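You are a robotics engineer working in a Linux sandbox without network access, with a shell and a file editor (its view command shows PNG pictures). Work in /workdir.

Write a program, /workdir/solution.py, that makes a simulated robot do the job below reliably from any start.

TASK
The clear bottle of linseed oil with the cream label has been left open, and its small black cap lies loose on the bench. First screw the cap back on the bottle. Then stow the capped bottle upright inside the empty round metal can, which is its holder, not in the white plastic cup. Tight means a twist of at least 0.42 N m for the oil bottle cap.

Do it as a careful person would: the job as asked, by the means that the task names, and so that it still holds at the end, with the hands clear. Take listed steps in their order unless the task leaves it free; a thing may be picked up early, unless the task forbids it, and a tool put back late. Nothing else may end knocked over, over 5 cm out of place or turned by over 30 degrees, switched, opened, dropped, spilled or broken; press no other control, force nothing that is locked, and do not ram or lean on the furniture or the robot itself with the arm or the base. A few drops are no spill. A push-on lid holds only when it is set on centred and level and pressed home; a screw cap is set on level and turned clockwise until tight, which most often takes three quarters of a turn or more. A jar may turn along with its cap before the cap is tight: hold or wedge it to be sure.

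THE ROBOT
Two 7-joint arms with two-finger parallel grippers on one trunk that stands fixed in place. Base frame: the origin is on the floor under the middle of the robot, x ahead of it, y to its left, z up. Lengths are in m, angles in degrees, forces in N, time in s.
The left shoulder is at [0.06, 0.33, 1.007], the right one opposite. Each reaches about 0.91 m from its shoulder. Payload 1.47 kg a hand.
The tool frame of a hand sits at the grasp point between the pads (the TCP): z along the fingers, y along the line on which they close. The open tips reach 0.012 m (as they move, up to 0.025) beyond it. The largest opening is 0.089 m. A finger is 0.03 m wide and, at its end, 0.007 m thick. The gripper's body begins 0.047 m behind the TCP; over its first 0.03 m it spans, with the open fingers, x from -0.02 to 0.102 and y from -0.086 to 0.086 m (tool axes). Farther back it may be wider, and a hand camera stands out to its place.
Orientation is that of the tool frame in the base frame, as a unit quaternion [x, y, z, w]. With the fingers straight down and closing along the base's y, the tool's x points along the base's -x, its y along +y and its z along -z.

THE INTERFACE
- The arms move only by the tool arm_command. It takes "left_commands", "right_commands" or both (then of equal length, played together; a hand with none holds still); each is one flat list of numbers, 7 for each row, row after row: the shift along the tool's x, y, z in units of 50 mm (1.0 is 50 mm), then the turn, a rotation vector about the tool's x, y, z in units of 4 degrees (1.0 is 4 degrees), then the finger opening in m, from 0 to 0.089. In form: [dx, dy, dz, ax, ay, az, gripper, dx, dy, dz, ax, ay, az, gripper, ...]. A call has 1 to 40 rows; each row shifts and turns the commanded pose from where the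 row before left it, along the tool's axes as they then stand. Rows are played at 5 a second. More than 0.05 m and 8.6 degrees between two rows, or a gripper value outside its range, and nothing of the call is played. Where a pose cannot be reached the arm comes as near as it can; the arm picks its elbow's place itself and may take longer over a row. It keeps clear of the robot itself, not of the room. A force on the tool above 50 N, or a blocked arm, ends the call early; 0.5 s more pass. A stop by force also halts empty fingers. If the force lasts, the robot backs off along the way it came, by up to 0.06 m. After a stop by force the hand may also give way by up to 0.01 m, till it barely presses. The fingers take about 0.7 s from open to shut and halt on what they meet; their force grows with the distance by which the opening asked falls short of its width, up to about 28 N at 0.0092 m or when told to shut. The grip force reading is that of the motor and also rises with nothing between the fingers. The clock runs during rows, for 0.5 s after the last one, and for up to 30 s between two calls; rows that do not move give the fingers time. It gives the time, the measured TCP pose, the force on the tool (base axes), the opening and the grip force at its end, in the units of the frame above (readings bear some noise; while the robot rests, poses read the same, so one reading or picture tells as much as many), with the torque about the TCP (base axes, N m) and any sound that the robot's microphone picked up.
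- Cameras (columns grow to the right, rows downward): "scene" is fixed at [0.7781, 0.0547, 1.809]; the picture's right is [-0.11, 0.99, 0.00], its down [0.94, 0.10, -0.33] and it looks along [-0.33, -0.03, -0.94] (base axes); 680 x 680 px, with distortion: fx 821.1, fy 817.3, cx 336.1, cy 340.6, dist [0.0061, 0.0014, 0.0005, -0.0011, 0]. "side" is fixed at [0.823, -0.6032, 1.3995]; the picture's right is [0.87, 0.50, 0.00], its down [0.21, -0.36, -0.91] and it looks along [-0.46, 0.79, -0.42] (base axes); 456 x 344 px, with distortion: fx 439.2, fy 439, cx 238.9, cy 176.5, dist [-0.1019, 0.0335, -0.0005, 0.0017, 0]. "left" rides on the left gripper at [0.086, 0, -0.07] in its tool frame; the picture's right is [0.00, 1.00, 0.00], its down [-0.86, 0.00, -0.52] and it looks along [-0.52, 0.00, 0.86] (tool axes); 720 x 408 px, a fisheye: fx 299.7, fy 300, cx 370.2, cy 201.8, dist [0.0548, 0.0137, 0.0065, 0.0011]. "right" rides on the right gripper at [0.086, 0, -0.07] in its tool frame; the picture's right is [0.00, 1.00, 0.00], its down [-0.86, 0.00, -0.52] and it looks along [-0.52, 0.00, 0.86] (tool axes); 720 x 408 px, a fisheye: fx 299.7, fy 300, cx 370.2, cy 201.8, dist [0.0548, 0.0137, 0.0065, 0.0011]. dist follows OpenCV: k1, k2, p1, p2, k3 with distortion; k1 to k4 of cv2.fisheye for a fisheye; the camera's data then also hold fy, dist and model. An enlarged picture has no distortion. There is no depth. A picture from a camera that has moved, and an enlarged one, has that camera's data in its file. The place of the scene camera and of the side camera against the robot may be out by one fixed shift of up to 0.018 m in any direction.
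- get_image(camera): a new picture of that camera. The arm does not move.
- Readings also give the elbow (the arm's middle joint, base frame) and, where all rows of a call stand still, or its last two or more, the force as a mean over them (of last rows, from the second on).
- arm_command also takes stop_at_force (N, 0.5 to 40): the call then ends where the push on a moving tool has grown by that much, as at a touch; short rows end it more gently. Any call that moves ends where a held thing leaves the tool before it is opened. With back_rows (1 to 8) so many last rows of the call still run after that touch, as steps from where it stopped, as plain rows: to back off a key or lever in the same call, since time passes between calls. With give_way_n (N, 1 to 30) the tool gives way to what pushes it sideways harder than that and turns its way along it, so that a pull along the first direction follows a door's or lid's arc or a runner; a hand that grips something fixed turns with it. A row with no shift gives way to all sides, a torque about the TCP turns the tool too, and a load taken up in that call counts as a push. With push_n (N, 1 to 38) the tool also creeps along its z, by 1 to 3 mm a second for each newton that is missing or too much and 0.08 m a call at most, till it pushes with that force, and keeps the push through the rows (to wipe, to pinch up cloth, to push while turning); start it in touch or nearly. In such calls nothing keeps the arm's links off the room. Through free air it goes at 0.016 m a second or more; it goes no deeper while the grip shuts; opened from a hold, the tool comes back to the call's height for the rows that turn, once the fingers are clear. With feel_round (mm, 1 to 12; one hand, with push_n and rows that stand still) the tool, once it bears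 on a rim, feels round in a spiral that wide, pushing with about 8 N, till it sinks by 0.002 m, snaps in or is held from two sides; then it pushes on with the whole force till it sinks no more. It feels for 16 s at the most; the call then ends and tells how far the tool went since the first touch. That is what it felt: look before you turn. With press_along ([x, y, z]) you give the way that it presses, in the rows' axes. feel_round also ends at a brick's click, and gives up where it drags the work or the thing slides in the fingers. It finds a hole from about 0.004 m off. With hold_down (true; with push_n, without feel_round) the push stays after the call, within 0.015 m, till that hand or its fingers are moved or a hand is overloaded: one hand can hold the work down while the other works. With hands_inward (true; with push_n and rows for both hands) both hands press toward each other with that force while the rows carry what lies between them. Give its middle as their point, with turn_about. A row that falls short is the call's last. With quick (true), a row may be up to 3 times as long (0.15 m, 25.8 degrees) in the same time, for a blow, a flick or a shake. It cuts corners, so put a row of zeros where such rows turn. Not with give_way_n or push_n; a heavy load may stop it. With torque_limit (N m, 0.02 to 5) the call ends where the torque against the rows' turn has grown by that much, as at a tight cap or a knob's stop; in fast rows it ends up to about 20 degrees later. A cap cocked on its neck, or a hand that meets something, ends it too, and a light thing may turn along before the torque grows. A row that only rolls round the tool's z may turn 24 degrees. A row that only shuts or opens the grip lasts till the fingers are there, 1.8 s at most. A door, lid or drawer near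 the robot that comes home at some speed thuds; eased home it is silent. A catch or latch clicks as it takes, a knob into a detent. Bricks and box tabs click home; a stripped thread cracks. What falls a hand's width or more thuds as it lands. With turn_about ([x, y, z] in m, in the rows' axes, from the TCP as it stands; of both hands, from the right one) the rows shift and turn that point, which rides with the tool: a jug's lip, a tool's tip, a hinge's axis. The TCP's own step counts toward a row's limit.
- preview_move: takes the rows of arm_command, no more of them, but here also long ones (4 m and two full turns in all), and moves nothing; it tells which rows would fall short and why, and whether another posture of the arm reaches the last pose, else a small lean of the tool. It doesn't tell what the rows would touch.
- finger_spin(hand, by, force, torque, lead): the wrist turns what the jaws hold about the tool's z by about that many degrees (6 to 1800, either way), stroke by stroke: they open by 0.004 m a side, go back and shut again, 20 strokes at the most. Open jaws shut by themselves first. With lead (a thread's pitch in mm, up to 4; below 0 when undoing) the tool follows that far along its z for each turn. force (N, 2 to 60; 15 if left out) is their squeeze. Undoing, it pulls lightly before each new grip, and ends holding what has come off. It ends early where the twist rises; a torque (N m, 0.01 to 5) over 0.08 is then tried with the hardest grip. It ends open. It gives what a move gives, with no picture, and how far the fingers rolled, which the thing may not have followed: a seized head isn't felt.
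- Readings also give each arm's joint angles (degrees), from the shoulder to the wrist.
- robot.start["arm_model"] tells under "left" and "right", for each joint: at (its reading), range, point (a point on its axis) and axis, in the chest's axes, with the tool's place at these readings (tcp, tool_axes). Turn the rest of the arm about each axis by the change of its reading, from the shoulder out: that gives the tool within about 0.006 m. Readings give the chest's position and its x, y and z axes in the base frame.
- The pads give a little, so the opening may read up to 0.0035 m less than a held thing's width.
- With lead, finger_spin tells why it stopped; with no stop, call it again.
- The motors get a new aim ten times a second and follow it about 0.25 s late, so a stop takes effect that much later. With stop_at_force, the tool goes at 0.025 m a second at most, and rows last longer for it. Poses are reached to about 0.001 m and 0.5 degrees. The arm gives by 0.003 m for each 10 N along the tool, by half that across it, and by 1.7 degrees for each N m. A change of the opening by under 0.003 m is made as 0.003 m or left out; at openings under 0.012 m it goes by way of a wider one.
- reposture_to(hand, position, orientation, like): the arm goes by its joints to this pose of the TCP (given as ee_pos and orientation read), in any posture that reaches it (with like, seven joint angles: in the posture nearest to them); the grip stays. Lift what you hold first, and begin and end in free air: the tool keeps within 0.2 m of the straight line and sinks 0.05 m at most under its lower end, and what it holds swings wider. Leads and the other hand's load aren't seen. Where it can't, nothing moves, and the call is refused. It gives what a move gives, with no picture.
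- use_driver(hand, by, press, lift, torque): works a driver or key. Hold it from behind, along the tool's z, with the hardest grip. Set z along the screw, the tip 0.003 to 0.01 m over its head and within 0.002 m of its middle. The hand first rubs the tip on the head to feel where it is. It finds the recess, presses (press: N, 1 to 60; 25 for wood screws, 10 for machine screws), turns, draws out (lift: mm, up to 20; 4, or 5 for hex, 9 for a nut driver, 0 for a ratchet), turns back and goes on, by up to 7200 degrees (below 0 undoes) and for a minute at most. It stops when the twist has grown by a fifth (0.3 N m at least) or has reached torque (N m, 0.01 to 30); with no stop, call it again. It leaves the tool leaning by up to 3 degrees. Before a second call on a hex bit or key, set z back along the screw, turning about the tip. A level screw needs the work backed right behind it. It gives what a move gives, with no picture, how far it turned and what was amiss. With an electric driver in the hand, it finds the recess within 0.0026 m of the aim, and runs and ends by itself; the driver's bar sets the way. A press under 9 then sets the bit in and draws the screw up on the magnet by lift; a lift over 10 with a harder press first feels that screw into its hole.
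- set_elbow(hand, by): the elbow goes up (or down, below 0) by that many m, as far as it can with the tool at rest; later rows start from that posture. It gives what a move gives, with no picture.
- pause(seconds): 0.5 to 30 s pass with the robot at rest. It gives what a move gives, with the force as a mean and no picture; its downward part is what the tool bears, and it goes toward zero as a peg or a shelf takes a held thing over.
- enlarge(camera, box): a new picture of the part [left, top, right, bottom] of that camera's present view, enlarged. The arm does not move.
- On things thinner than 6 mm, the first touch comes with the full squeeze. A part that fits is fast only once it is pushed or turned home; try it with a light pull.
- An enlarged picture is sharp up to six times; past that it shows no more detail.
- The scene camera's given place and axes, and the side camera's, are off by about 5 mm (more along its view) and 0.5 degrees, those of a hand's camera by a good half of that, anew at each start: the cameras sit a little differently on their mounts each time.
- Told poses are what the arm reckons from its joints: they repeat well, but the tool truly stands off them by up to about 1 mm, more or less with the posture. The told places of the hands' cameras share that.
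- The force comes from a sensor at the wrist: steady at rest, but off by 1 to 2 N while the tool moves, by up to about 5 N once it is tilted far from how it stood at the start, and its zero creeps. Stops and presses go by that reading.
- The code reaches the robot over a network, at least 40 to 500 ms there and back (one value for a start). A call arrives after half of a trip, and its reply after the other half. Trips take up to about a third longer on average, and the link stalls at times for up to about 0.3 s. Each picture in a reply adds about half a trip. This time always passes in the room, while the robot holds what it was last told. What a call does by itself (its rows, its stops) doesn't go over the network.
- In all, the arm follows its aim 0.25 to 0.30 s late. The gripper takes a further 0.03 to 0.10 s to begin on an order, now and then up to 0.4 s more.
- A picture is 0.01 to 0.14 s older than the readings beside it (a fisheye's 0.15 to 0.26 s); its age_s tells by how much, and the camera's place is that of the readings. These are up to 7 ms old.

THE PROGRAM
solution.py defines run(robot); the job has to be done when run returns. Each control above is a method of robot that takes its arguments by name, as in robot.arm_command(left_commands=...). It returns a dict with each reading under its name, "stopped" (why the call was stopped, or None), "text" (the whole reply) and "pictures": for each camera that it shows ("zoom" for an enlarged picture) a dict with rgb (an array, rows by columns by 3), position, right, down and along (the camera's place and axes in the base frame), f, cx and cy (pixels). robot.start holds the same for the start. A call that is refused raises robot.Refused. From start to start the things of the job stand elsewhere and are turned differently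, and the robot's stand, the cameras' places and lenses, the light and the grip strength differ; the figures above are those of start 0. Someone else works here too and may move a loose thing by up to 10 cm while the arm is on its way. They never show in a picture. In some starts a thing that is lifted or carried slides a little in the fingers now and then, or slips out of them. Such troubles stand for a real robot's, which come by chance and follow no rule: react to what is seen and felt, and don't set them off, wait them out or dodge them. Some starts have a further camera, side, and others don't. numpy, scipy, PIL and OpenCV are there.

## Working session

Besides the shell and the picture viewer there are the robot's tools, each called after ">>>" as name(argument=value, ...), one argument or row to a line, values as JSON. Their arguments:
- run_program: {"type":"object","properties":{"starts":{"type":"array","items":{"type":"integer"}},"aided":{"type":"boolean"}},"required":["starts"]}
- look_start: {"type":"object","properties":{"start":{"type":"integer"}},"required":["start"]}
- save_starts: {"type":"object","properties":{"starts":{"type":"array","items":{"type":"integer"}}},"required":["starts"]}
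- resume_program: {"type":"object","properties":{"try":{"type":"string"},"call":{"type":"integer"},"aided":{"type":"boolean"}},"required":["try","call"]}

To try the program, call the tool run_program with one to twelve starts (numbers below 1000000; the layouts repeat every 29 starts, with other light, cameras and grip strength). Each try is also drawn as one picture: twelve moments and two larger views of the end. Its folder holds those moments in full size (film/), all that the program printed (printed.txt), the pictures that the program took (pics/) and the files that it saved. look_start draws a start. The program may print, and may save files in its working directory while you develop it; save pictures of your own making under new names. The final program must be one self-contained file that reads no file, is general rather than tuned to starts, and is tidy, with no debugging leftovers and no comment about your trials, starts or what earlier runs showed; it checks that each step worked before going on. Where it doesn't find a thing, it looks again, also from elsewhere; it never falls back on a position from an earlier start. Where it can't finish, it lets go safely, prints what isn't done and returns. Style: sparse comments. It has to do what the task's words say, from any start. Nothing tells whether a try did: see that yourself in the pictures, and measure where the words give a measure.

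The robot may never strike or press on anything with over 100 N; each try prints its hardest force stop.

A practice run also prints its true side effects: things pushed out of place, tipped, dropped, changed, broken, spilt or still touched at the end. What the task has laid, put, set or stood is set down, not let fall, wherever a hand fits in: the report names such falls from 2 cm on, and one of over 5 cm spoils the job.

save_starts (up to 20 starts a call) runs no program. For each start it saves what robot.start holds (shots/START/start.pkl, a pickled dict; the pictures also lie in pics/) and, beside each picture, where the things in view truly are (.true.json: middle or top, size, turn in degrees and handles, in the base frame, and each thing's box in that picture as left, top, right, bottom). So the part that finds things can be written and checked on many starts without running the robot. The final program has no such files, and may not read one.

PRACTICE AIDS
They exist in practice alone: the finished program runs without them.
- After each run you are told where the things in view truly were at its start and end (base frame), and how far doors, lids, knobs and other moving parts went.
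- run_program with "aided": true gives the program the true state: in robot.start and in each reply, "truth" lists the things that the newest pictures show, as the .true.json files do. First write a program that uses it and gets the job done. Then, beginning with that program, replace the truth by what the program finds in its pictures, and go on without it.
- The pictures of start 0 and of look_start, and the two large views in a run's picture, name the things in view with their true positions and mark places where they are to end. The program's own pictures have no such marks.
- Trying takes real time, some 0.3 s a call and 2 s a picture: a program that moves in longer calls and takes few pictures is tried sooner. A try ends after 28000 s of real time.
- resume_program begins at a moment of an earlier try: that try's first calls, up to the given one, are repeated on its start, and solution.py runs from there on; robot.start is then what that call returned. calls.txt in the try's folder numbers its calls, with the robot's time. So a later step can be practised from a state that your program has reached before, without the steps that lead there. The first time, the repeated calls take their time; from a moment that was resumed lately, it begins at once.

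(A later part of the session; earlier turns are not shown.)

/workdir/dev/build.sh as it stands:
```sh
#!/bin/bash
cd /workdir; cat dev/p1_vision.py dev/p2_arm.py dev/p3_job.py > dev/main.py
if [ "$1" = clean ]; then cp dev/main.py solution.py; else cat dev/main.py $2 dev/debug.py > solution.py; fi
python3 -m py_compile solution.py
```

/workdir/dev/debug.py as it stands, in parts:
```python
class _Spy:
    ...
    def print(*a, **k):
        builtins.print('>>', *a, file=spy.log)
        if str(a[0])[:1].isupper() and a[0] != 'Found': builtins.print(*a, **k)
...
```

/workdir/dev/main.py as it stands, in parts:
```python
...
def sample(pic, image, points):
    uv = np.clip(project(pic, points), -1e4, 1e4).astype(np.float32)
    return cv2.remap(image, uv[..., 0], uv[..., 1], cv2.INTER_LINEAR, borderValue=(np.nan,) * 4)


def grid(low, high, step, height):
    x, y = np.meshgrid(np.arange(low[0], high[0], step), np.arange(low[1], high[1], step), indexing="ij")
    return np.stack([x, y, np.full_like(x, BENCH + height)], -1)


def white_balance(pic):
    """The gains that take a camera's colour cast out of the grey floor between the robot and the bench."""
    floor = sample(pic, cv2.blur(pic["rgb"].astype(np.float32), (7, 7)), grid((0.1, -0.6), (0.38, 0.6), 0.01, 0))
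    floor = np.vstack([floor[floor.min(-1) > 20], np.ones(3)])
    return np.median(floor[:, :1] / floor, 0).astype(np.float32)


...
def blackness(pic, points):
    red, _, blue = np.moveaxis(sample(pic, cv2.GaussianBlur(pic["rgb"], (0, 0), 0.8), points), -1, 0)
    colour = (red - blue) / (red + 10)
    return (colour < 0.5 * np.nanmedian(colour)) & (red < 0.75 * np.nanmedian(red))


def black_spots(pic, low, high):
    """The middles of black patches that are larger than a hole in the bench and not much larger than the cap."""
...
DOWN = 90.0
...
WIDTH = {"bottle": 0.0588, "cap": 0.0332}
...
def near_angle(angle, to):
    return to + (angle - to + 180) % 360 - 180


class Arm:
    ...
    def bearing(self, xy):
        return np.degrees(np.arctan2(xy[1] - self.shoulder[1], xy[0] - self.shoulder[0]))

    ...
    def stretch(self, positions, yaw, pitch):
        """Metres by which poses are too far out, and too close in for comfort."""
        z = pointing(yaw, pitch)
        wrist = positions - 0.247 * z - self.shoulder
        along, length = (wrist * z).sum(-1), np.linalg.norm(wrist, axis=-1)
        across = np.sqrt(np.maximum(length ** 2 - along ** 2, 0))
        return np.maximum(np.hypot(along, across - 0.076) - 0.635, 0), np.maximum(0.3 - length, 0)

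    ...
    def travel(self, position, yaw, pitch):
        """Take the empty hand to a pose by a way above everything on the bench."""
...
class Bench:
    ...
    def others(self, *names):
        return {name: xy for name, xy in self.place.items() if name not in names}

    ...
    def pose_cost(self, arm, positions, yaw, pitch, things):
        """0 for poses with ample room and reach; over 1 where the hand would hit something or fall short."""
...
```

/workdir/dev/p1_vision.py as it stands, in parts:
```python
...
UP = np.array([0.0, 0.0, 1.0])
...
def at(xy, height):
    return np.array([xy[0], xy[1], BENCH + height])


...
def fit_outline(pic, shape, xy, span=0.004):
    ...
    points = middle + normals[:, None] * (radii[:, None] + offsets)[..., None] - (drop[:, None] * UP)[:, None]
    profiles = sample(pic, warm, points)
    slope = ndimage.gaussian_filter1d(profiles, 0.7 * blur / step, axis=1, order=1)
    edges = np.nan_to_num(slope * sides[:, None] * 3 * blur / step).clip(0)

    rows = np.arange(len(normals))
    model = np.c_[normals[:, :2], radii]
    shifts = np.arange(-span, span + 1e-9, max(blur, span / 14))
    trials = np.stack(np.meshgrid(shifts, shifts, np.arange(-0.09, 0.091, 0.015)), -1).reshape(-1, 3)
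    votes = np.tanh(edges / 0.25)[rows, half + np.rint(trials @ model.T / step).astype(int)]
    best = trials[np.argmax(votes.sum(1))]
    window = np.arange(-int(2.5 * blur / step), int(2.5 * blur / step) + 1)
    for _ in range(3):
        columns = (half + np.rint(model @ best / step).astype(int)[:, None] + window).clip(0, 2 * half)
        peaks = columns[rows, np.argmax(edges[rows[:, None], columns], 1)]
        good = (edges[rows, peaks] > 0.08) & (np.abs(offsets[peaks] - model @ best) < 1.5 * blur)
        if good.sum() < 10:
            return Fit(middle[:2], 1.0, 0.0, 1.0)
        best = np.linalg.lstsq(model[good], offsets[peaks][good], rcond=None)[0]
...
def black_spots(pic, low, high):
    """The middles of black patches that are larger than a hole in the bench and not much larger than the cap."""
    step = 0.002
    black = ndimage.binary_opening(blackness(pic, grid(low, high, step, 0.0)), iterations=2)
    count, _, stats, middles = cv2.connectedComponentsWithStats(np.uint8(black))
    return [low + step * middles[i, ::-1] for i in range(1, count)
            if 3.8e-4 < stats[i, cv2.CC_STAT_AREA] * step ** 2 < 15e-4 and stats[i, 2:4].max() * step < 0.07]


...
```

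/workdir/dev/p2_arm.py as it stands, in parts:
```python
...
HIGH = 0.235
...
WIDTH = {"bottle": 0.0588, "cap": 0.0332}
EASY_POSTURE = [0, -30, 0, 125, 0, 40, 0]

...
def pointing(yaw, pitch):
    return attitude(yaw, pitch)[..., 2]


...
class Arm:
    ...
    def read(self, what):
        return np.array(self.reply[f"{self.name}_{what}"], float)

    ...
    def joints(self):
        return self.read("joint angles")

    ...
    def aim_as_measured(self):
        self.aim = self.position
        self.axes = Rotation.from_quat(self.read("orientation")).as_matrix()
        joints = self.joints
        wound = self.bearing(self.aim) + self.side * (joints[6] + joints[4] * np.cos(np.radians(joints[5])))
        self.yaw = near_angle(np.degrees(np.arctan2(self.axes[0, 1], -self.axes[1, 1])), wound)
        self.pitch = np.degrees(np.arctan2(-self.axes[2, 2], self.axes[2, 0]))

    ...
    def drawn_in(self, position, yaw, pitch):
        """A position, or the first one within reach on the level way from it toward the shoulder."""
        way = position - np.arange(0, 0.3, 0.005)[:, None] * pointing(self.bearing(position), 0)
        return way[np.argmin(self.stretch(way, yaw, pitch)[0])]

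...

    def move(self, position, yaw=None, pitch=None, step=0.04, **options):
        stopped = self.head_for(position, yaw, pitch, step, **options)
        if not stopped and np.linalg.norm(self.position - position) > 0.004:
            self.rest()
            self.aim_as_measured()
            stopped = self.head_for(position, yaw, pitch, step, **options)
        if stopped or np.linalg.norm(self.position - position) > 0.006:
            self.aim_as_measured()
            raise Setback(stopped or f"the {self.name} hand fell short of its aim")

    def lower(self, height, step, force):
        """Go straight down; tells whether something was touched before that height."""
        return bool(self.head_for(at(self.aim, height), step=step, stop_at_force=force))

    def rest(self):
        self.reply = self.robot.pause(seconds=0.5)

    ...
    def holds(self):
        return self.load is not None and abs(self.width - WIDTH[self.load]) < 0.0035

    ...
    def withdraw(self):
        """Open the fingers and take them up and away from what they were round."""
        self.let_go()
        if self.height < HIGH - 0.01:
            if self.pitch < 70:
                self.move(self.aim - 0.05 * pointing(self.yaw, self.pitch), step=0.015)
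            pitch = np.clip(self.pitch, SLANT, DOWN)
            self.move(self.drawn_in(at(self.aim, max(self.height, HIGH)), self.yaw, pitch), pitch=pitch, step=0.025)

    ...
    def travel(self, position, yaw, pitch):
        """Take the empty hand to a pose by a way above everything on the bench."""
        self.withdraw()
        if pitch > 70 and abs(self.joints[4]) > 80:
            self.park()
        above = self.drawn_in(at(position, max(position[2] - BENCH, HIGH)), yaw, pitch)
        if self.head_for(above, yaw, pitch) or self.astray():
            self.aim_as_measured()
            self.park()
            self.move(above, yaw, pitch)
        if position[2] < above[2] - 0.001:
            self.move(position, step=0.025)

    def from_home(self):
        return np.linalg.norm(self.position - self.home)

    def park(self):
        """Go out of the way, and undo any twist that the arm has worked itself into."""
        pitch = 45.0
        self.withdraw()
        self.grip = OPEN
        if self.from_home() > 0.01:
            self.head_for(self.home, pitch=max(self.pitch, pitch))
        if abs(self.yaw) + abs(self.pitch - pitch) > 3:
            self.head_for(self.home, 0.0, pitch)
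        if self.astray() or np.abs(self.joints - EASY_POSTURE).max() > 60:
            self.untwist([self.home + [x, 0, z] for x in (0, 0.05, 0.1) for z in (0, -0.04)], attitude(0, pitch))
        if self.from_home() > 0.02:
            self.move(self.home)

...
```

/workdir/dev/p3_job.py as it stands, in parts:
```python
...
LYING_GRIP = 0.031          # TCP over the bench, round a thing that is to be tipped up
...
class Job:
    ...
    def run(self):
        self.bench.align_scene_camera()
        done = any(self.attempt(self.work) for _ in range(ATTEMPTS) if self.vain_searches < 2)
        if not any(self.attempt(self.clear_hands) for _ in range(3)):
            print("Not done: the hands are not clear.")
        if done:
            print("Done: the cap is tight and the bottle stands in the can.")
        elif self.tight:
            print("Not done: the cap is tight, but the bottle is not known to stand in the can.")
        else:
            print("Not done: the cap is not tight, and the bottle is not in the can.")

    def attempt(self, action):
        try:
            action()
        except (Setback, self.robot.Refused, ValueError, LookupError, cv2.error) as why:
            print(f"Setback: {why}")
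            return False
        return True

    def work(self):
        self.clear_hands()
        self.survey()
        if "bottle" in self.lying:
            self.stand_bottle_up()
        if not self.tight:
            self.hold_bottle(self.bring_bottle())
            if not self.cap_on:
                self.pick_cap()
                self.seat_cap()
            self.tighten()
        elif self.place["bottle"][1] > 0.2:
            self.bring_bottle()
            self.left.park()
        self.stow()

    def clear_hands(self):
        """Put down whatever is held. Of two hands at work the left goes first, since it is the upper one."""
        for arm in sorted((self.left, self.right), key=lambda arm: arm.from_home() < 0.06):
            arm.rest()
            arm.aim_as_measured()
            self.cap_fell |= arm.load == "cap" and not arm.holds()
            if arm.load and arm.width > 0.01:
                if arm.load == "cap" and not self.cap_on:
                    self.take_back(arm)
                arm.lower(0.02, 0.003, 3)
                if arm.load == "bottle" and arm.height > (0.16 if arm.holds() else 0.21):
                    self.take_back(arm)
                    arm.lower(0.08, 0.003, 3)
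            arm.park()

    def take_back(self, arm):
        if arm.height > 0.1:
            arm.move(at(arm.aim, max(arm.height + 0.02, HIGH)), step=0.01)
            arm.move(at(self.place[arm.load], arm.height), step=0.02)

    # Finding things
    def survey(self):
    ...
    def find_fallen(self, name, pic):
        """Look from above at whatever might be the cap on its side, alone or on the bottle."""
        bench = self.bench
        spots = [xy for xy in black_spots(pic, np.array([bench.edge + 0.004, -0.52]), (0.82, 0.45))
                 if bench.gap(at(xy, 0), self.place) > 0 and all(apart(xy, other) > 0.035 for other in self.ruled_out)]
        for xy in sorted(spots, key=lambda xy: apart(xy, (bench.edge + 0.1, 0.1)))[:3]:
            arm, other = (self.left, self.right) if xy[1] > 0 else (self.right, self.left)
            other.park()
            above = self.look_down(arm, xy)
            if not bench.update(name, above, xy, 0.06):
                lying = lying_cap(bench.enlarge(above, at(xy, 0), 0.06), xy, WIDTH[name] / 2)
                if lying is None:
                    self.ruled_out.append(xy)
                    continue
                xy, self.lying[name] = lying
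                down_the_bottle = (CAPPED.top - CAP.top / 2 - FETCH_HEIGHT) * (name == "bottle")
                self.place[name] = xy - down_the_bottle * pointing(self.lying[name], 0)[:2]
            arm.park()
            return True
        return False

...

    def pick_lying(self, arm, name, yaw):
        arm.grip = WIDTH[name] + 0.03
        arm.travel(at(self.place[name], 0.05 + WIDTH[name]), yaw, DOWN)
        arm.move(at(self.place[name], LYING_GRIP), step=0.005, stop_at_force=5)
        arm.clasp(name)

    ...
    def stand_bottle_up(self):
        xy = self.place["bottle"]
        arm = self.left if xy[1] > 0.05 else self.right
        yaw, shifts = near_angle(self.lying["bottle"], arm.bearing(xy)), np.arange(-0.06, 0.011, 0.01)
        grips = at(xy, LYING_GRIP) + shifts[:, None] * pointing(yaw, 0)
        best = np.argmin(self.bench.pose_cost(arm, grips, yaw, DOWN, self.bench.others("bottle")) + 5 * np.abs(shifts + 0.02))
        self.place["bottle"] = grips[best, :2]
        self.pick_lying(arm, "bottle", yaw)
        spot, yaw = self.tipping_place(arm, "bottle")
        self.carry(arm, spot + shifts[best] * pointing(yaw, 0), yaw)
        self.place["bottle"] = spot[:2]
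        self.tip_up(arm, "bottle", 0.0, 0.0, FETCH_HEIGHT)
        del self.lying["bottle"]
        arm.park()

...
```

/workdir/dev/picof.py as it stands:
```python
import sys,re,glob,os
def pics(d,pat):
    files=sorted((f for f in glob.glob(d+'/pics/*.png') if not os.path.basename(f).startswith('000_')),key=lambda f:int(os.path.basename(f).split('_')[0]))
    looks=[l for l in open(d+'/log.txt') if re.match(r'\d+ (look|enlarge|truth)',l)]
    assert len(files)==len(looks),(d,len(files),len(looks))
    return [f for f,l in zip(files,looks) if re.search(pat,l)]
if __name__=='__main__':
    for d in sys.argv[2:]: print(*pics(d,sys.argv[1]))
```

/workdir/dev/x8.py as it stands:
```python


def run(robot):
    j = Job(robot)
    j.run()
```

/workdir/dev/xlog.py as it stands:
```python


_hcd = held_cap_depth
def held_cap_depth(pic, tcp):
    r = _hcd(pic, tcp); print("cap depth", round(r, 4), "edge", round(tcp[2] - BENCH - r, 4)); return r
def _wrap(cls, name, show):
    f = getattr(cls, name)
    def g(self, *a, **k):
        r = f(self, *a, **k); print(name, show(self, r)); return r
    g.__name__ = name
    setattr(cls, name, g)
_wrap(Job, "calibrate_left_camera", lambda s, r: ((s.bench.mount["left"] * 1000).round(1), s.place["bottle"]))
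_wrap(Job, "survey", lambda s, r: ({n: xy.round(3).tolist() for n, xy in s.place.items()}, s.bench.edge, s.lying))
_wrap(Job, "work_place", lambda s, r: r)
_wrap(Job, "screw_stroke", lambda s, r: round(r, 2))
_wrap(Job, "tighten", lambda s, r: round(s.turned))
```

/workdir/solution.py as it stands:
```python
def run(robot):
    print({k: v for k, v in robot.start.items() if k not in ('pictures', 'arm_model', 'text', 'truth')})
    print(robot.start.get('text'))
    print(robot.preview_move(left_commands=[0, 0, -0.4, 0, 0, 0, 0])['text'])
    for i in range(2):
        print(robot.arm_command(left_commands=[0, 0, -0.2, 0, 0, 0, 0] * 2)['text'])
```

```bash
cd /workdir; python3 - <<'E'
def sub(path, pairs):
    s=open(path).read()
    for a,b in pairs:
        assert s.count(a)==1,(a,s.count(a)); s=s.replace(a,b)
    open(path,'w').write(s)
sub('dev/p1_vision.py',[('''    trials = np.stack(np.meshgrid''','''    guesses = np.stack(np.meshgrid'''),('np.rint(trials @','np.rint(guesses @'),('best = trials[','best = guesses[')])
sub('dev/p2_arm.py',[
("EASY_POSTURE = [0, -30, 0, 125, 0, 40, 0]","EASY_POSTURE = [0, -53, 0, 138, 0, 50, 0]"),
("np.abs(self.joints - EASY_POSTURE).max() > 60","np.abs(self.joints - EASY_POSTURE).max() > 12"),
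("if pitch > 70 and abs(self.joints[4]) > 80:","if pitch > 70 and (abs(self.joints[0]) > 120 or abs(self.joints[4]) > 80):"),
("    def move(self, position, yaw=None, pitch=None, step=0.04, **options):","    def move(self, position, yaw=None, pitch=None, step=0.04, slack=0.006, **options):"),
("        if stopped or np.linalg.norm(self.position - position) > 0.006:\n            self.aim_as_measured()\n            raise",
 "        missed = np.linalg.norm(self.position - position)\n        if missed > 0.004:\n            self.aim_as_measured()\n        if stopped or missed > slack:\n            raise"),
("self.move(self.aim - 0.05 * pointing(self.yaw, self.pitch), step=0.015)","self.move(self.aim - 0.05 * pointing(self.yaw, self.pitch), step=0.015, slack=0.02)"),
("            self.move(self.drawn_in(at(self.aim, max(self.height, HIGH)), self.yaw, pitch), pitch=pitch, step=0.025)",
 "            above = self.drawn_in(at(self.aim, max(self.height, HIGH)), self.yaw, pitch)\n            self.move(above, pitch=pitch, step=0.025, slack=0.02)"),
])
sub('dev/p3_job.py',[
('''        if not any(self.attempt(self.clear_hands) for _ in range(3)):
            print("Not done: the hands are not clear.")
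''','''        for arm in self.clearing_order():
            if not any(self.attempt(self.clear_hand, arm) for _ in range(3)):
                print(f"Not done: the {arm.name} hand is not clear.")
'''),
('''    def attempt(self, action):
        try:
            action()''','''    def attempt(self, action, *arguments):
        try:
            action(*arguments)'''),
('''        self.clear_hands()
        self.survey()''','''        for arm in self.clearing_order():
            self.clear_hand(arm)
        self.survey()'''),
('''    def clear_hands(self):
        """Put down whatever is held. Of two hands at work the left goes first, since it is the upper one."""
        for arm in sorted((self.left, self.right), key=lambda arm: arm.from_home() < 0.06):
            arm.rest()
            arm.aim_as_measured()
            self.cap_fell |= arm.load == "cap" and not arm.holds()
            if arm.load and arm.width > 0.01:
                if arm.load == "cap" and not self.cap_on:
                    self.take_back(arm)
                arm.lower(0.02, 0.003, 3)
                if arm.load == "bottle" and arm.height > (0.16 if arm.holds() else 0.21):
                    self.take_back(arm)
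                    arm.lower(0.08, 0.003, 3)
            arm.park()

    def take_back(self, arm):
        if arm.height > 0.1:
            arm.move(at(arm.aim, max(arm.height + 0.02, HIGH)), step=0.01)
            arm.move(at(self.place[arm.load], arm.height), step=0.02)
''','''    def clearing_order(self):
        """Of two hands at work the left goes first, since it is the upper one."""
        return sorted((self.left, self.right), key=lambda arm: arm.from_home() < 0.06)

    def clear_hand(self, arm):
        """Put down whatever is held, and park."""
        arm.rest()
        arm.aim_as_measured()
        self.cap_fell |= arm.load == "cap" and not arm.holds()
        if arm.load and arm.width > 0.01:
            if arm.load == "cap" and not self.cap_on:
                self.take_back(arm)
            arm.lower(0.02, 0.003, 3)
            if arm.load == "bottle" and arm.height > (0.16 if arm.holds() else 0.21):
                self.take_back(arm)
                arm.lower(0.08, 0.003, 3)
        arm.park()

    def take_back(self, arm):
        if arm.height > 0.1:
            height = HIGH if arm.load == "cap" else max(arm.height + 0.02, HIGH)
            arm.move(at(arm.aim, height), step=0.01, slack=0.02)
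            arm.move(arm.drawn_in(at(self.place[arm.load], height), arm.yaw, arm.pitch), step=0.02, slack=0.02)
'''),
])
E
dev/build.sh dbg dev/xlog.py; cat dev/x7.py | head -40; cat dev/x6.py | head -30
```

```text
def run(robot):
    j = Job(robot)
    rng = np.random.default_rng(int(abs(robot.start["pictures"]["scene"]["position"][0]) * 1e4))
    def spoil(name):
        for _ in range(500):
            d = rng.uniform(0.02, 0.1) * pointing(rng.uniform(0, 360), 0)[:2]
            xy = j.place[name] + d
            if j.bench.footing_cost(at(xy, 0), BULK[name][0], j.bench.others(name)) < 0.7: break
        print("Spoil", name, d.round(3))
        j.place[name] = xy
    def once(method, name, after=False, when=lambda: True):
        f = getattr(j, method); done = []
        def g(*a, **k):
            go = not done and when()
            if go and not after: done.append(1); spoil(name)
            r = f(*a, **k)
            if go and after: done.append(1); spoil(name)
            return r
        setattr(j, method, g)
    once("move_bottle", "bottle")
    once("hold_bottle", "bottle")
    once("pick_cap", "cap", when=lambda: j.right.load)
    once("stow", "can")
    once("pick_bottle", "can", after=True, when=lambda: j.tight and apart(j.place["can"], j.place["bottle"]) < 0.18)
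    j.run()


def truth(robot):
    r = robot.get_image(camera="scene")
    return {t["name"].split()[-1]: (t["centre"], t.get("tilt")) for t in r["truth"]}


def run(robot):
    global ATTEMPTS; ATTEMPTS = 6
    j = Job(robot)
    rng = np.random.default_rng(int(abs(robot.start["pictures"]["scene"]["position"][0]) * 1e4))
    stow = j.stow
    count = [0]
    def topple_then_stow():
        if count[0] < 2:
            count[0] += 1
            j.park_both()
            xy = j.place["bottle"]
            arm = j.left
            things = j.bench.others("bottle")
            for _ in range(200):
                h = rng.uniform(-100, 100)
                pts = at(xy, 0) + np.linspace(0.03, 0.24, 10)[:, None] * pointing(h, 0)
                if j.bench.footing_cost(pts, 0.03, things).max() < 0.5: break
            arm.grip = 0.0
            arm.travel(at(xy, 0.18) - 0.05 * pointing(h, 0), (h + 180) % 180 - 90, 90 if np.hypot(*(xy - arm.shoulder[:2])) < 0.6 else 75)
            arm.head_for(at(xy, 0.17) + 0.075 * pointing(h, 0), step=0.015)
            arm.rest()
            arm.park()
            print("Toppled", round(h), truth(robot).get("bottle"))
```

```bash
cd /workdir; cat dev/xlog.py > dev/x8.py; cat >> dev/x8.py <<'E'
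_hcd2 = held_cap_depth; _n = [0]
def held_cap_depth(pic, tcp):
    _n[0] += 1
    return _hcd2(pic, tcp) - 0.008 * (_n[0] <= 3)
E
dev/build.sh dbg dev/x8.py
```

```text
(no output)
```

>>> run_program(
  starts=[305,119,59,236],
  aided=true,
)

```text
start 305: the program ran to its end; ended at 502 s after 335 calls; force stops 0; side effects: none; picture: runs/042_start305/film.png
truly, at the start (base frame, m): linseed oil bottle middle [0.627, 0.017, 0.964], turned 44.0 degrees; quench can middle [0.489, -0.343, 0.925], turned 7.0 degrees; oil bottle cap middle [0.55, 0.15, 0.888], turned 180.0 degrees; mixing cup middle [0.63, -0.1, 0.918], turned 180.0 degrees
truly, at the end (base frame, m): linseed oil bottle middle [0.491, -0.342, 0.968], turned -62.0 degrees; quench can middle [0.489, -0.343, 0.925], turned 7.0 degrees; oil bottle cap middle [0.491, -0.342, 1.048], turned -88.0 degrees; vice jaw middle [0.433, 0.57, 0.95], slid to -0.0 (shut 0.0, open 0.08); vice screw bar middle [0.358, 0.57, 0.926], turned to 0.0 degrees (shut 0.0, open 200.0); cordless drill middle [0.722, -0.546, 0.991], turned -120.0 degrees; mixing cup middle [0.63, -0.1, 0.918], turned 180.0 degrees
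truly, parts that move: vice jaw slides from 0 (shut) to 80 (open) mm: -0 at the start, -0 to -0 on the way, -0 at the end; vice screw bar turns from 0 (shut) to 200 (open) degrees: 0 at the start, 0 to 0 on the way, 0 at the end; left side bench drawer slides from 0 (shut) to 385 (open) mm: 0 at the start, 0 to 0 on the way, 0 at the end
Setback: the cap has slid in the fingers
Setback: the cap has slid in the fingers
Setback: the cap has slid in the fingers
Setback: stopped in row 5 (right hand): the held thing left the tool; the commanded pose is now the measured one
Setback: stopped in row 5 (right hand): the held thing left the tool; the commanded pose is now the measured one
Done: the cap is tight and the bottle stands in the can.

start 119: the program ran to its end; ended at 453 s after 311 calls; force stops 0; side effects: none; picture: runs/042_start119/film.png
truly, at the start (base frame, m): linseed oil bottle middle [0.774, 0.171, 0.964], turned -15.0 degrees; quench can middle [0.651, -0.257, 0.925], turned -21.0 degrees; vice screw bar middle [0.358, 0.62, 0.926], turned to 0.0 degrees (shut 0.0, open 200.0); vice jaw middle [0.433, 0.62, 0.95], slid to -0.0 (shut 0.0, open 0.08); mixing cup middle [0.63, -0.05, 0.918], turned 180.0 degrees
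truly, at the end (base frame, m): linseed oil bottle middle [0.656, -0.255, 0.968], turned -68.0 degrees; quench can middle [0.651, -0.257, 0.925], turned -21.0 degrees; oil bottle cap middle [0.656, -0.255, 1.048], turned 29.0 degrees; vice jaw middle [0.433, 0.62, 0.95], slid to -0.0 (shut 0.0, open 0.08); cordless drill middle [0.722, -0.496, 0.991], turned -120.0 degrees; vice screw bar middle [0.358, 0.62, 0.926], turned to 0.0 degrees (shut 0.0, open 200.0)
truly, parts that move: vice screw bar turns from 0 (shut) to 200 (open) degrees: 0 at the start, 0 to 0 on the way, 0 at the end; vice jaw slides from 0 (shut) to 80 (open) mm: -0 at the start, -0 to -0 on the way, -0 at the end; left side bench drawer slides from 0 (shut) to 385 (open) mm: 0 at the start, 0 to 0 on the way, 0 at the end
Setback: the cap has slid in the fingers
Setback: the cap has slid in the fingers
Setback: the cap has slid in the fingers
Done: the cap is tight and the bottle stands in the can.

start 59: the program ran to its end; ended at 506 s after 297 calls; force stops 0; side effects: none; picture: runs/042_start59/film.png
truly, at the start (base frame, m): linseed oil bottle middle [0.793, 0.023, 0.964], turned -132.0 degrees; quench can middle [0.561, -0.036, 0.925], turned -119.0 degrees; oil bottle cap middle [0.6, 0.15, 0.888], turned 180.0 degrees
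truly, at the end (base frame, m): linseed oil bottle middle [0.558, -0.039, 0.968], turned -146.0 degrees; quench can middle [0.556, -0.036, 0.925], turned -119.0 degrees; oil bottle cap middle [0.558, -0.039, 1.048], turned -46.0 degrees; vice jaw middle [0.483, 0.57, 0.95], slid to -0.0 (shut 0.0, open 0.08); vice screw bar middle [0.408, 0.57, 0.926], turned to 0.0 degrees (shut 0.0, open 200.0)
truly, parts that move: vice jaw slides from 0 (shut) to 80 (open) mm: -0 at the start, -0 to -0 on the way, -0 at the end; vice screw bar turns from 0 (shut) to 200 (open) degrees: 0 at the start, 0 to 0 on the way, 0 at the end; left side bench drawer slides from 0 (shut) to 385 (open) mm: 0 at the start, 0 to 0 on the way, 0 at the end; right side bench drawer slides from 0 (shut) to 385 (open) mm: 0 at the start, 0 to 0 on the way, 0 at the end
Setback: the cap has slid in the fingers
Setback: the cap has slid in the fingers
Setback: the cap has slid in the fingers
Done: the cap is tight and the bottle stands in the can.

start 236: the program ran to its end; ended at 974 s after 615 calls; force stops 0; side effects: none; picture: runs/042_start236/film.png
truly, at the start (base frame, m): linseed oil bottle middle [0.776, 0.147, 0.964], turned 5.0 degrees; quench can middle [0.522, -0.245, 0.925], turned 112.0 degrees
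truly, at the end (base frame, m): linseed oil bottle middle [0.732, -0.176, 0.91], turned -93.0 degrees; quench can middle [0.522, -0.245, 0.925], turned 112.0 degrees; vice jaw middle [0.483, 0.62, 0.95], slid to -0.0 (shut 0.0, open 0.08); vice screw bar middle [0.408, 0.62, 0.926], turned to 0.0 degrees (shut 0.0, open 200.0); cordless drill middle [0.772, -0.496, 0.991], turned -120.0 degrees
truly, parts that move: vice jaw slides from 0 (shut) to 80 (open) mm: -0 at the start, -0 to -0 on the way, -0 at the end; vice screw bar turns from 0 (shut) to 200 (open) degrees: 0 at the start, 0 to 0 on the way, 0 at the end; left side bench drawer slides from 0 (shut) to 385 (open) mm: 0 at the start, 0 to 0 on the way, 0 at the end; right side bench drawer slides from 0 (shut) to 385 (open) mm: 0 at the start, 0 to 0 on the way, 0 at the end
Setback: the cap has slid in the fingers
Setback: the cap has slid in the fingers
Setback: stopped in row 1 (left hand): the held thing left the tool; the commanded pose is now the measured one
Setback: the cap has slid in the fingers
Setback: stopped in row 7 (right hand): the held thing left the tool; the commanded pose is now the measured one
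Setback: the bottle is not to be seen
Setback: the bottle is not to be seen
Not done: the cap is tight, but the bottle is not known to stand in the can.
```

View /workdir/runs/042_start236/film.png

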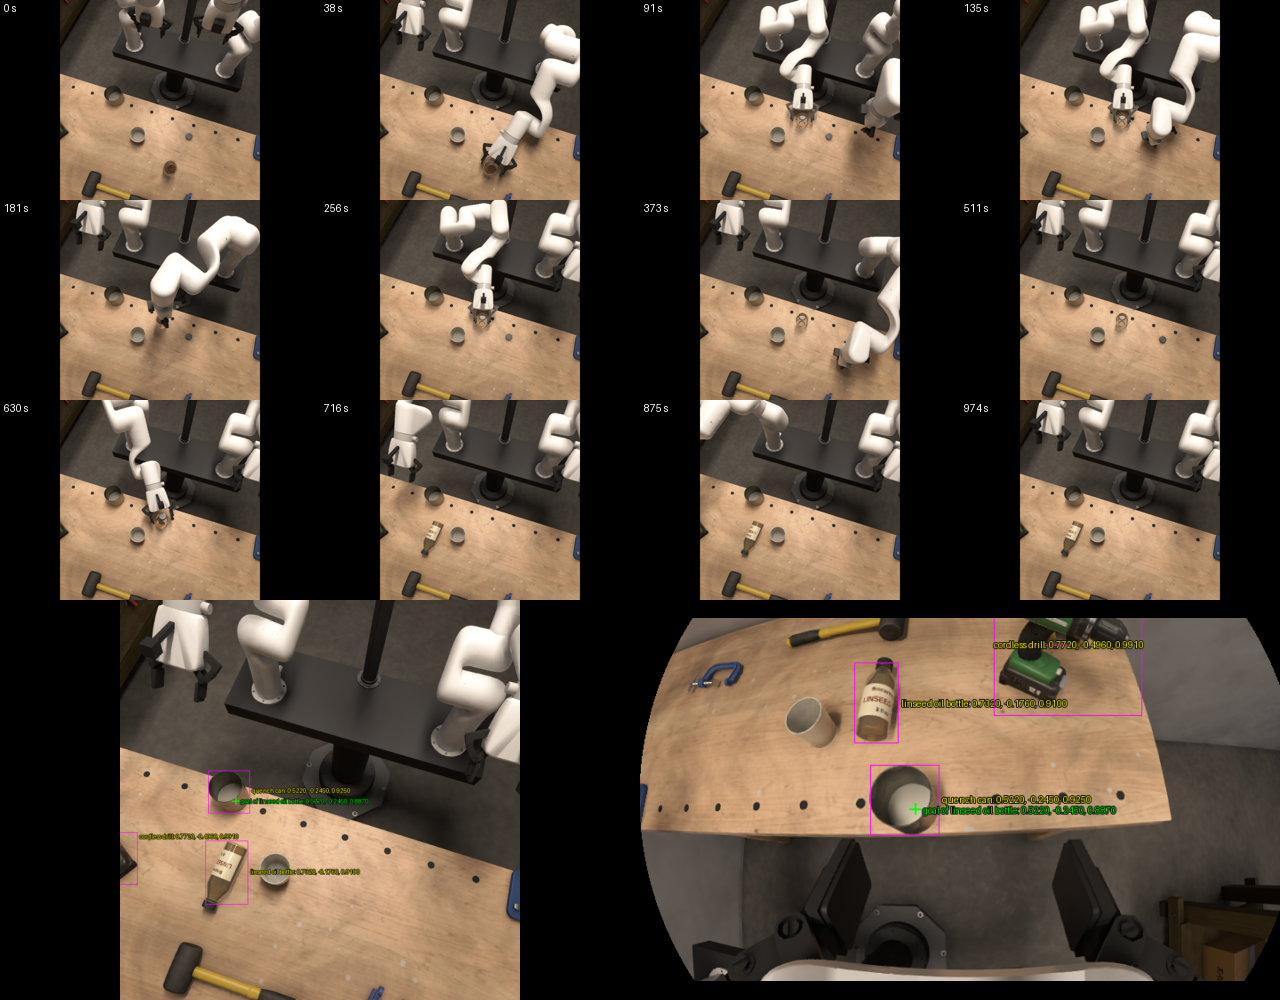

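```bash
cd /workdir; f=runs/042_start236/log.txt; n=$(grep -n 'Setback: stopped in row 7' $f | cut -d: -f1); sed -n "$((n-14)),$((n+60))p" $f | cut -c1-230
```

```text
   find right r0.017 h0.172 -> ([0.6215, -0.1679], [0.982, 0.931, 0.069])
363 move<reach_bottle<pick_bottle<stow  t655.7 r [0.573,-0.1643,1.0122] F[0.0,0.2,0.1] w0.0884 g0.0 q[48,6,-7,135,73,-41,-42] 
364 look<sight_bottle<reach_bottle<pick_bottle<stow right
   find right r0.017 h0.172 -> ([0.6229, -0.1683], [1.021, 1.0, 0.0])
365 move<reach_bottle<pick_bottle<stow  t658.1 r [0.619,-0.1684,0.9891] F[-0.1,0.1,-0.1] w0.0884 g0.0 q[48,14,-14,130,63,-37,-34] 
366 look<sight_bottle<reach_bottle<pick_bottle<stow right
   find right r0.017 h0.172 -> ([0.6207, -0.1688], [1.03, 0.917, 0.028])
367 look<pick_bottle<stow scene
   find scene r0.045 h0.090 -> None
368 enlarge<find<logged<pick_bottle<stow scene
   find scene r0.038 h0.075 -> ([0.6786, -0.0584], [1.017, 1.0, 0.0])
369 set_grip<clasp<pick_bottle<stow  t662.0 r [0.6185,-0.1685,0.9901] F[0.0,0.1,-0.1] w0.0644 g0.1 q[48,14,-13,130,63,-37,-34] 
370 set_grip<clasp<pick_bottle<stow  t663.5 r [0.6185,-0.1686,0.9901] F[-0.2,0.0,-0.1] w0.0583 g28.4 q[48,14,-13,130,63,-37,-34]  #cap[0.623,-0.169,1.044]^0
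371 move<stow  t665.9 r [0.6195,-0.1675,1.1096] F[0.2,-0.1,-0.3] w0.0 g22.1 q[49,6,-13,110,103,-35,-83] heard: thud | stopped in row 7 (right hand): the held thing left the tool; the commanded pose is now the measured one #bottle[
>> Setback: stopped in row 7 (right hand): the held thing left the tool; the commanded pose is now the measured one
372 rest<clear_hand  
373 set_grip<let_go<withdraw<park<clear_hand  t669.1 r [0.6195,-0.1675,1.1095] F[-0.2,-0.1,-0.3] w0.0887 g0.0 q[49,6,-13,110,103,-35,-83] 
374 park<clear_hand  t671.4 r [0.4201,-0.3304,1.2098] F[0.0,0.4,-0.1] w0.0887 g0.0 q[53,-31,-22,108,141,-65,-141] 
375 park<clear_hand  t672.5 r [0.4204,-0.3299,1.2098] F[-0.1,-0.1,0.1] w0.0887 g0.0 q[55,-33,-24,108,142,-64,-145] 
376 untwist<park<clear_hand  t676.9 r [0.42,-0.3305,1.21] F[-0.2,-0.2,0.2] w0.0887 g0.0 q[0,-53,0,138,0,50,0] 
377 rest<untwist<park<clear_hand  
378 rest<clear_hand  
379 look<survey<g scene
380 enlarge<find<logged<update<locate<survey<g scene
   find scene r0.045 h0.090 -> ([0.5178, -0.258], [1.016, 0.667, 0.0])
381 enlarge<find<logged<update<locate<survey<g scene
   find scene r0.038 h0.075 -> ([0.6786, -0.0584], [1.017, 1.0, 0.0])
382 enlarge<find<logged<update<locate<survey<g scene
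383 enlarge<find<logged<update<locate<survey<g scene
384 enlarge<find<logged<update<locate<survey<g scene
385 enlarge<find<logged<update<locate<survey<g scene
386 enlarge<find<logged<update<locate<survey<g scene
387 enlarge<find<logged<update<locate<survey<g scene
   find scene r0.017 h0.172 -> None
388 travel<look_down<search<survey<g  t686.7 r [0.4678,-0.2572,1.1561] F[-0.1,-0.4,0.2] w0.0887 g0.1 q[7,-46,3,148,4,29,-2] 
389 rest<look_down<search<survey<g  
390 look<look_down<search<survey<g right
391 enlarge<find<logged<update<locate<search<survey<g right
392 enlarge<find<logged<update<locate<search<survey<g right
393 enlarge<find<logged<update<locate<search<survey<g right
   find right r0.017 h0.172 -> None
394 travel<look_down<find_fallen<locate<search<survey<g  t692.5 r [0.4861,-0.0632,1.1564] F[-0.1,0.0,0.2] w0.0887 g0.1 q[23,-27,8,135,10,21,-7] 
395 rest<look_down<find_fallen<locate<search<survey<g  
396 look<look_down<find_fallen<locate<search<survey<g right
   find right r0.017 h0.172 -> None
397 enlarge<find_fallen<locate<search<survey<g right
398 park<park_both<search<survey<g  t697.3 r [0.42,-0.33,1.21] F[0.0,0.2,-0.1] w0.0887 g0.0 q[21,-52,-22,133,6,56,-33] 
399 park<park_both<search<survey<g  t699.2 r [0.4197,-0.3301,1.2104] F[-0.1,-0.1,0.1] w0.0887 g0.1 q[0,-53,0,138,1,50,0] 
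400 travel<look_down<search<survey<g  t702.3 l [0.5199,0.0805,1.1545] F[0.4,0.0,0.3] w0.0887 g0.0 q[18,-23,10,132,9,20,-6] 
401 rest<look_down<search<survey<g  
402 look<look_down<search<survey<g left
403 enlarge<find<logged<update<locate<search<survey<g left
404 enlarge<find<logged<update<locate<search<survey<g left
405 enlarge<find<logged<update<locate<search<survey<g left
   find left r0.017 h0.172 -> None
406 park<find_fallen<locate<search<survey<g  t708.2 l [0.4198,0.331,1.2089] F[0.3,0.6,0.4] w0.0887 g0.1 q[16,-52,-18,135,7,55,-31] 
407 park<find_fallen<locate<search<survey<g  t710.3 l [0.42,0.3308,1.2096] F[0.5,0.1,0.3] w0.0887 g0.1 q[-2,-53,1,138,2,50,-2] 
408 travel<look_down<find_fallen<locate<search<survey<g  t711.8 r [0.4847,-0.2918,1.1547] F[-0.3,0.1,-0.2] w0.0887 g0.0 q[3,-43,2,146,2,27,-1] 
409 rest<look_down<find_fallen<locate<search<survey<g  
410 look<look_down<find_fallen<locate<search<survey<g right
411 enlarge<find<logged<update<find_fallen<locate<search<survey<g right
   find right r0.017 h0.172 -> None
412 enlarge<find_fallen<locate<search<survey<g right
413 travel<look_down<find_fallen<locate<search<survey<g  t716.1 r [0.5437,-0.3308,1.1547] F[-0.2,0.7,0.2] w0.0887 g0.1 q[0,-30,0,138,1,23,-1] 
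414 rest<look_down<find_fallen<locate<search<survey<g  
415 look<look_down<find_fallen<locate<search<survey<g right
416 enlarge<find<logged<update<find_fallen<locate<search<survey<g right
417 enlarge<find<logged<update<find_fallen<locate<search<survey<g right
418 enlarge<find<logged<update<find_fallen<locate<search<survey<g right
   find right r0.017 h0.172 -> None
419 enlarge<find_fallen<locate<search<survey<g right
420 travel<look_down<find_fallen<locate<search<survey<g  t723.6 r [0.8068,-0.5054,1.1562] F[-0.1,0.0,0.1] w0.0887 g0.0 q[-7,27,-8,74,7,29,-4] 
421 rest<look_down<find_fallen<locate<search<survey<g  
422 look<look_down<find_fallen<locate<search<survey<g right
423 enlarge<find<logged<update<find_fallen<locate<search<survey<g right
```

```bash
cd /workdir; F=$(python3 dev/picof.py '^379 ' runs/042_start236); echo $F; cat > /tmp/t.py <<E
import sys, json, numpy as np
from PIL import Image
sys.path.insert(0,'/workdir/dev')
from main import *
def load(f):
    p=json.load(open(f[:-4]+'.json')); p['rgb']=np.array(Image.open(f).convert('RGB')).astype(np.float32); p['position']=np.array(p['position']); return p
p=load('$F'); p['rgb']*=white_balance(load('runs/042_start236/pics/000_scene.png'))
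for hi in (0.82,0.86,0.9,0.95):
    print(hi,[x.round(3) for x in black_spots(p,np.array([0.474,-0.52]),(hi,0.45))])
pts=grid((0.474,-0.52),(0.95,0.45),0.002,0)
b=blackness(p,pts); im=np.nan_to_num(sample(p,p['rgb'],pts)).clip(0,255).astype(np.uint8)
im2=im.copy(); im2[b]=(255,0,255)
Image.fromarray(np.vstack([im,im2])).resize((970,952)).save('/tmp/m2.png')
E
python3 /tmp/t.py
```

```text
runs/042_start236/pics/422_scene.png
0.82 [array([ 0.807, -0.204])]
0.86 [array([ 0.807, -0.204])]
0.9 [array([ 0.807, -0.204]), array([0.867, 0.265])]
0.95 [array([ 0.807, -0.204]), array([0.867, 0.265])]
```

View /tmp/m2.png

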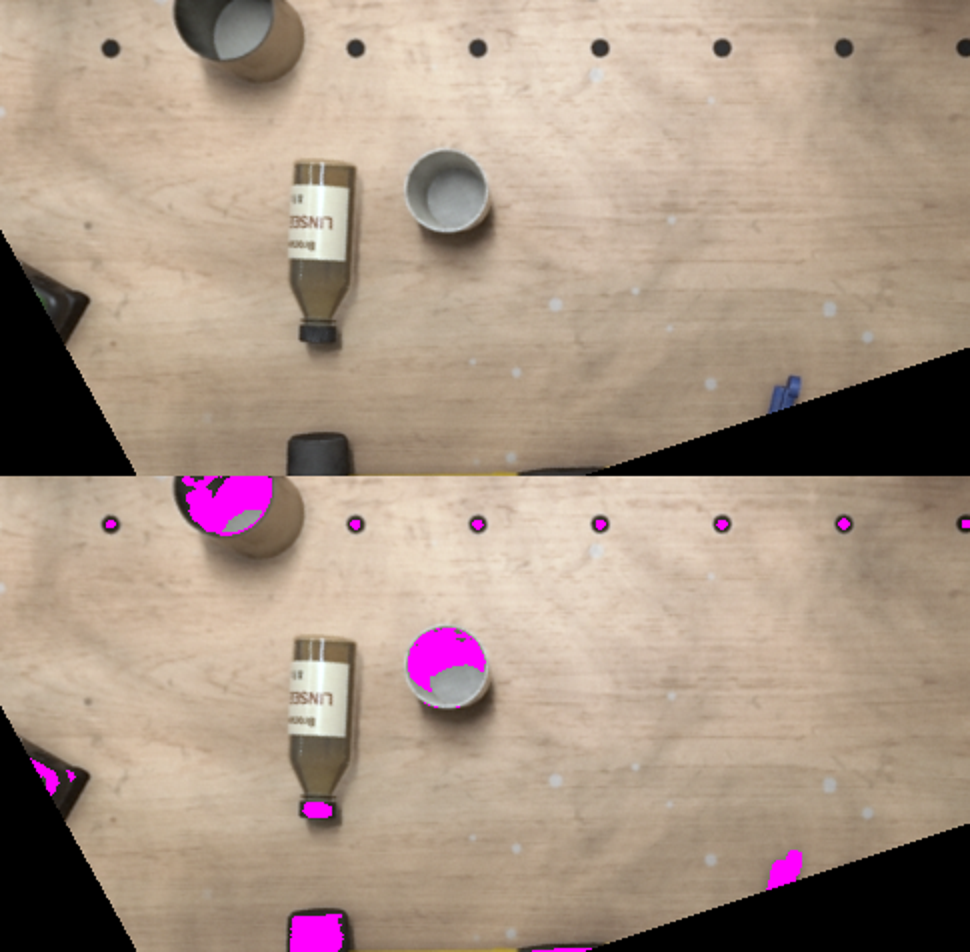

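```bash
cd /workdir; cat > dev/sub.py <<'E'
def sub(path, pairs):
    s=open(path).read()
    for a,b in pairs:
        assert s.count(a)==1,(a,s.count(a)); s=s.replace(a,b)
    open(path,'w').write(s)
E
python3 - <<'E'
import sys; sys.path.insert(0,'/workdir/dev')
from sub import sub
sub('dev/p1_vision.py',[("if 3.8e-4 <","if 3.5e-4 <")])
sub('dev/p3_job.py',[
("(0.82, 0.45))","(0.89, 0.45))"),
('''    def pick_lying(self, arm, name, yaw):
        arm.grip = WIDTH[name] + 0.03
        arm.travel(at(self.place[name], 0.05 + WIDTH[name]), yaw, DOWN)''',
'''    def pick_lying(self, arm, name, yaw, pitch=DOWN):
        arm.grip = WIDTH[name] + 0.03
        arm.travel(at(self.place[name], 0.05 + WIDTH[name]), yaw, pitch)'''),
('''        yaw, shifts = near_angle(self.lying["bottle"], arm.bearing(xy)), np.arange(-0.06, 0.011, 0.01)
        grips = at(xy, LYING_GRIP) + shifts[:, None] * pointing(yaw, 0)
        best = np.argmin(self.bench.pose_cost(arm, grips, yaw, DOWN, self.bench.others("bottle")) + 5 * np.abs(shifts + 0.02))
        self.place["bottle"] = grips[best, :2]
        self.pick_lying(arm, "bottle", yaw)
''','''        yaw = near_angle(self.lying["bottle"], arm.bearing(xy))
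        shifts, leans = np.mgrid[-0.06:0.011:0.01, -20:21:10].reshape(2, -1)
        grips = at(xy, LYING_GRIP) + shifts[:, None] * pointing(yaw, 0)
        cost = self.bench.pose_cost(arm, grips, yaw, DOWN + leans, self.bench.others("bottle"))
        cost += 100 * arm.stretch(grips + 0.12 * UP, yaw, DOWN + leans)[0]
        best = np.argmin(cost + 5 * np.abs(shifts + 0.02) + 0.01 * np.abs(leans))
        self.place["bottle"] = grips[best, :2]
        self.pick_lying(arm, "bottle", yaw, DOWN + leans[best])
'''),
])
E
cat dev/xlog.py > dev/x9.py; cat >> dev/x9.py <<'E'
def run(robot):
    j = Job(robot); j.cap_on = j.tight = True
    j.run()
E
dev/build.sh dbg dev/x9.py
```

```text
(no output)
```

>>> resume_program(
  try="042_start236",
  call=378,
  aided=true,
)

```text
start 236: the program ran to its end; ended at 935 s after 157 calls; force stops 0; side effects: none; picture: runs/043_start236/film.png
truly, at the start (base frame, m): linseed oil bottle middle [0.776, 0.147, 0.964], turned 5.0 degrees; quench can middle [0.522, -0.245, 0.925], turned 112.0 degrees
truly, at the end (base frame, m): linseed oil bottle middle [0.52, -0.242, 0.968], turned -18.0 degrees; quench can middle [0.522, -0.245, 0.925], turned 112.0 degrees; oil bottle cap middle [0.52, -0.242, 1.048], turned -43.0 degrees; vice jaw middle [0.483, 0.62, 0.95], slid to -0.0 (shut 0.0, open 0.08); vice screw bar middle [0.408, 0.62, 0.926], turned to 0.0 degrees (shut 0.0, open 200.0); cordless drill middle [0.772, -0.496, 0.991], turned -120.0 degrees
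truly, parts that move: vice jaw slides from 0 (shut) to 80 (open) mm: -0 at the start, -0 to -0 on the way, -0 at the end; vice screw bar turns from 0 (shut) to 200 (open) degrees: 0 at the start, 0 to 0 on the way, 0 at the end; left side bench drawer slides from 0 (shut) to 385 (open) mm: 0 at the start, 0 to 0 on the way, 0 at the end; right side bench drawer slides from 0 (shut) to 385 (open) mm: 0 at the start, 0 to 0 on the way, 0 at the end
Setback: the bottle did not come to rest on the bench
Setback: stopped in row 12 (right hand): the held thing left the tool; the commanded pose is now the measured one
Done: the cap is tight and the bottle stands in the can.
```

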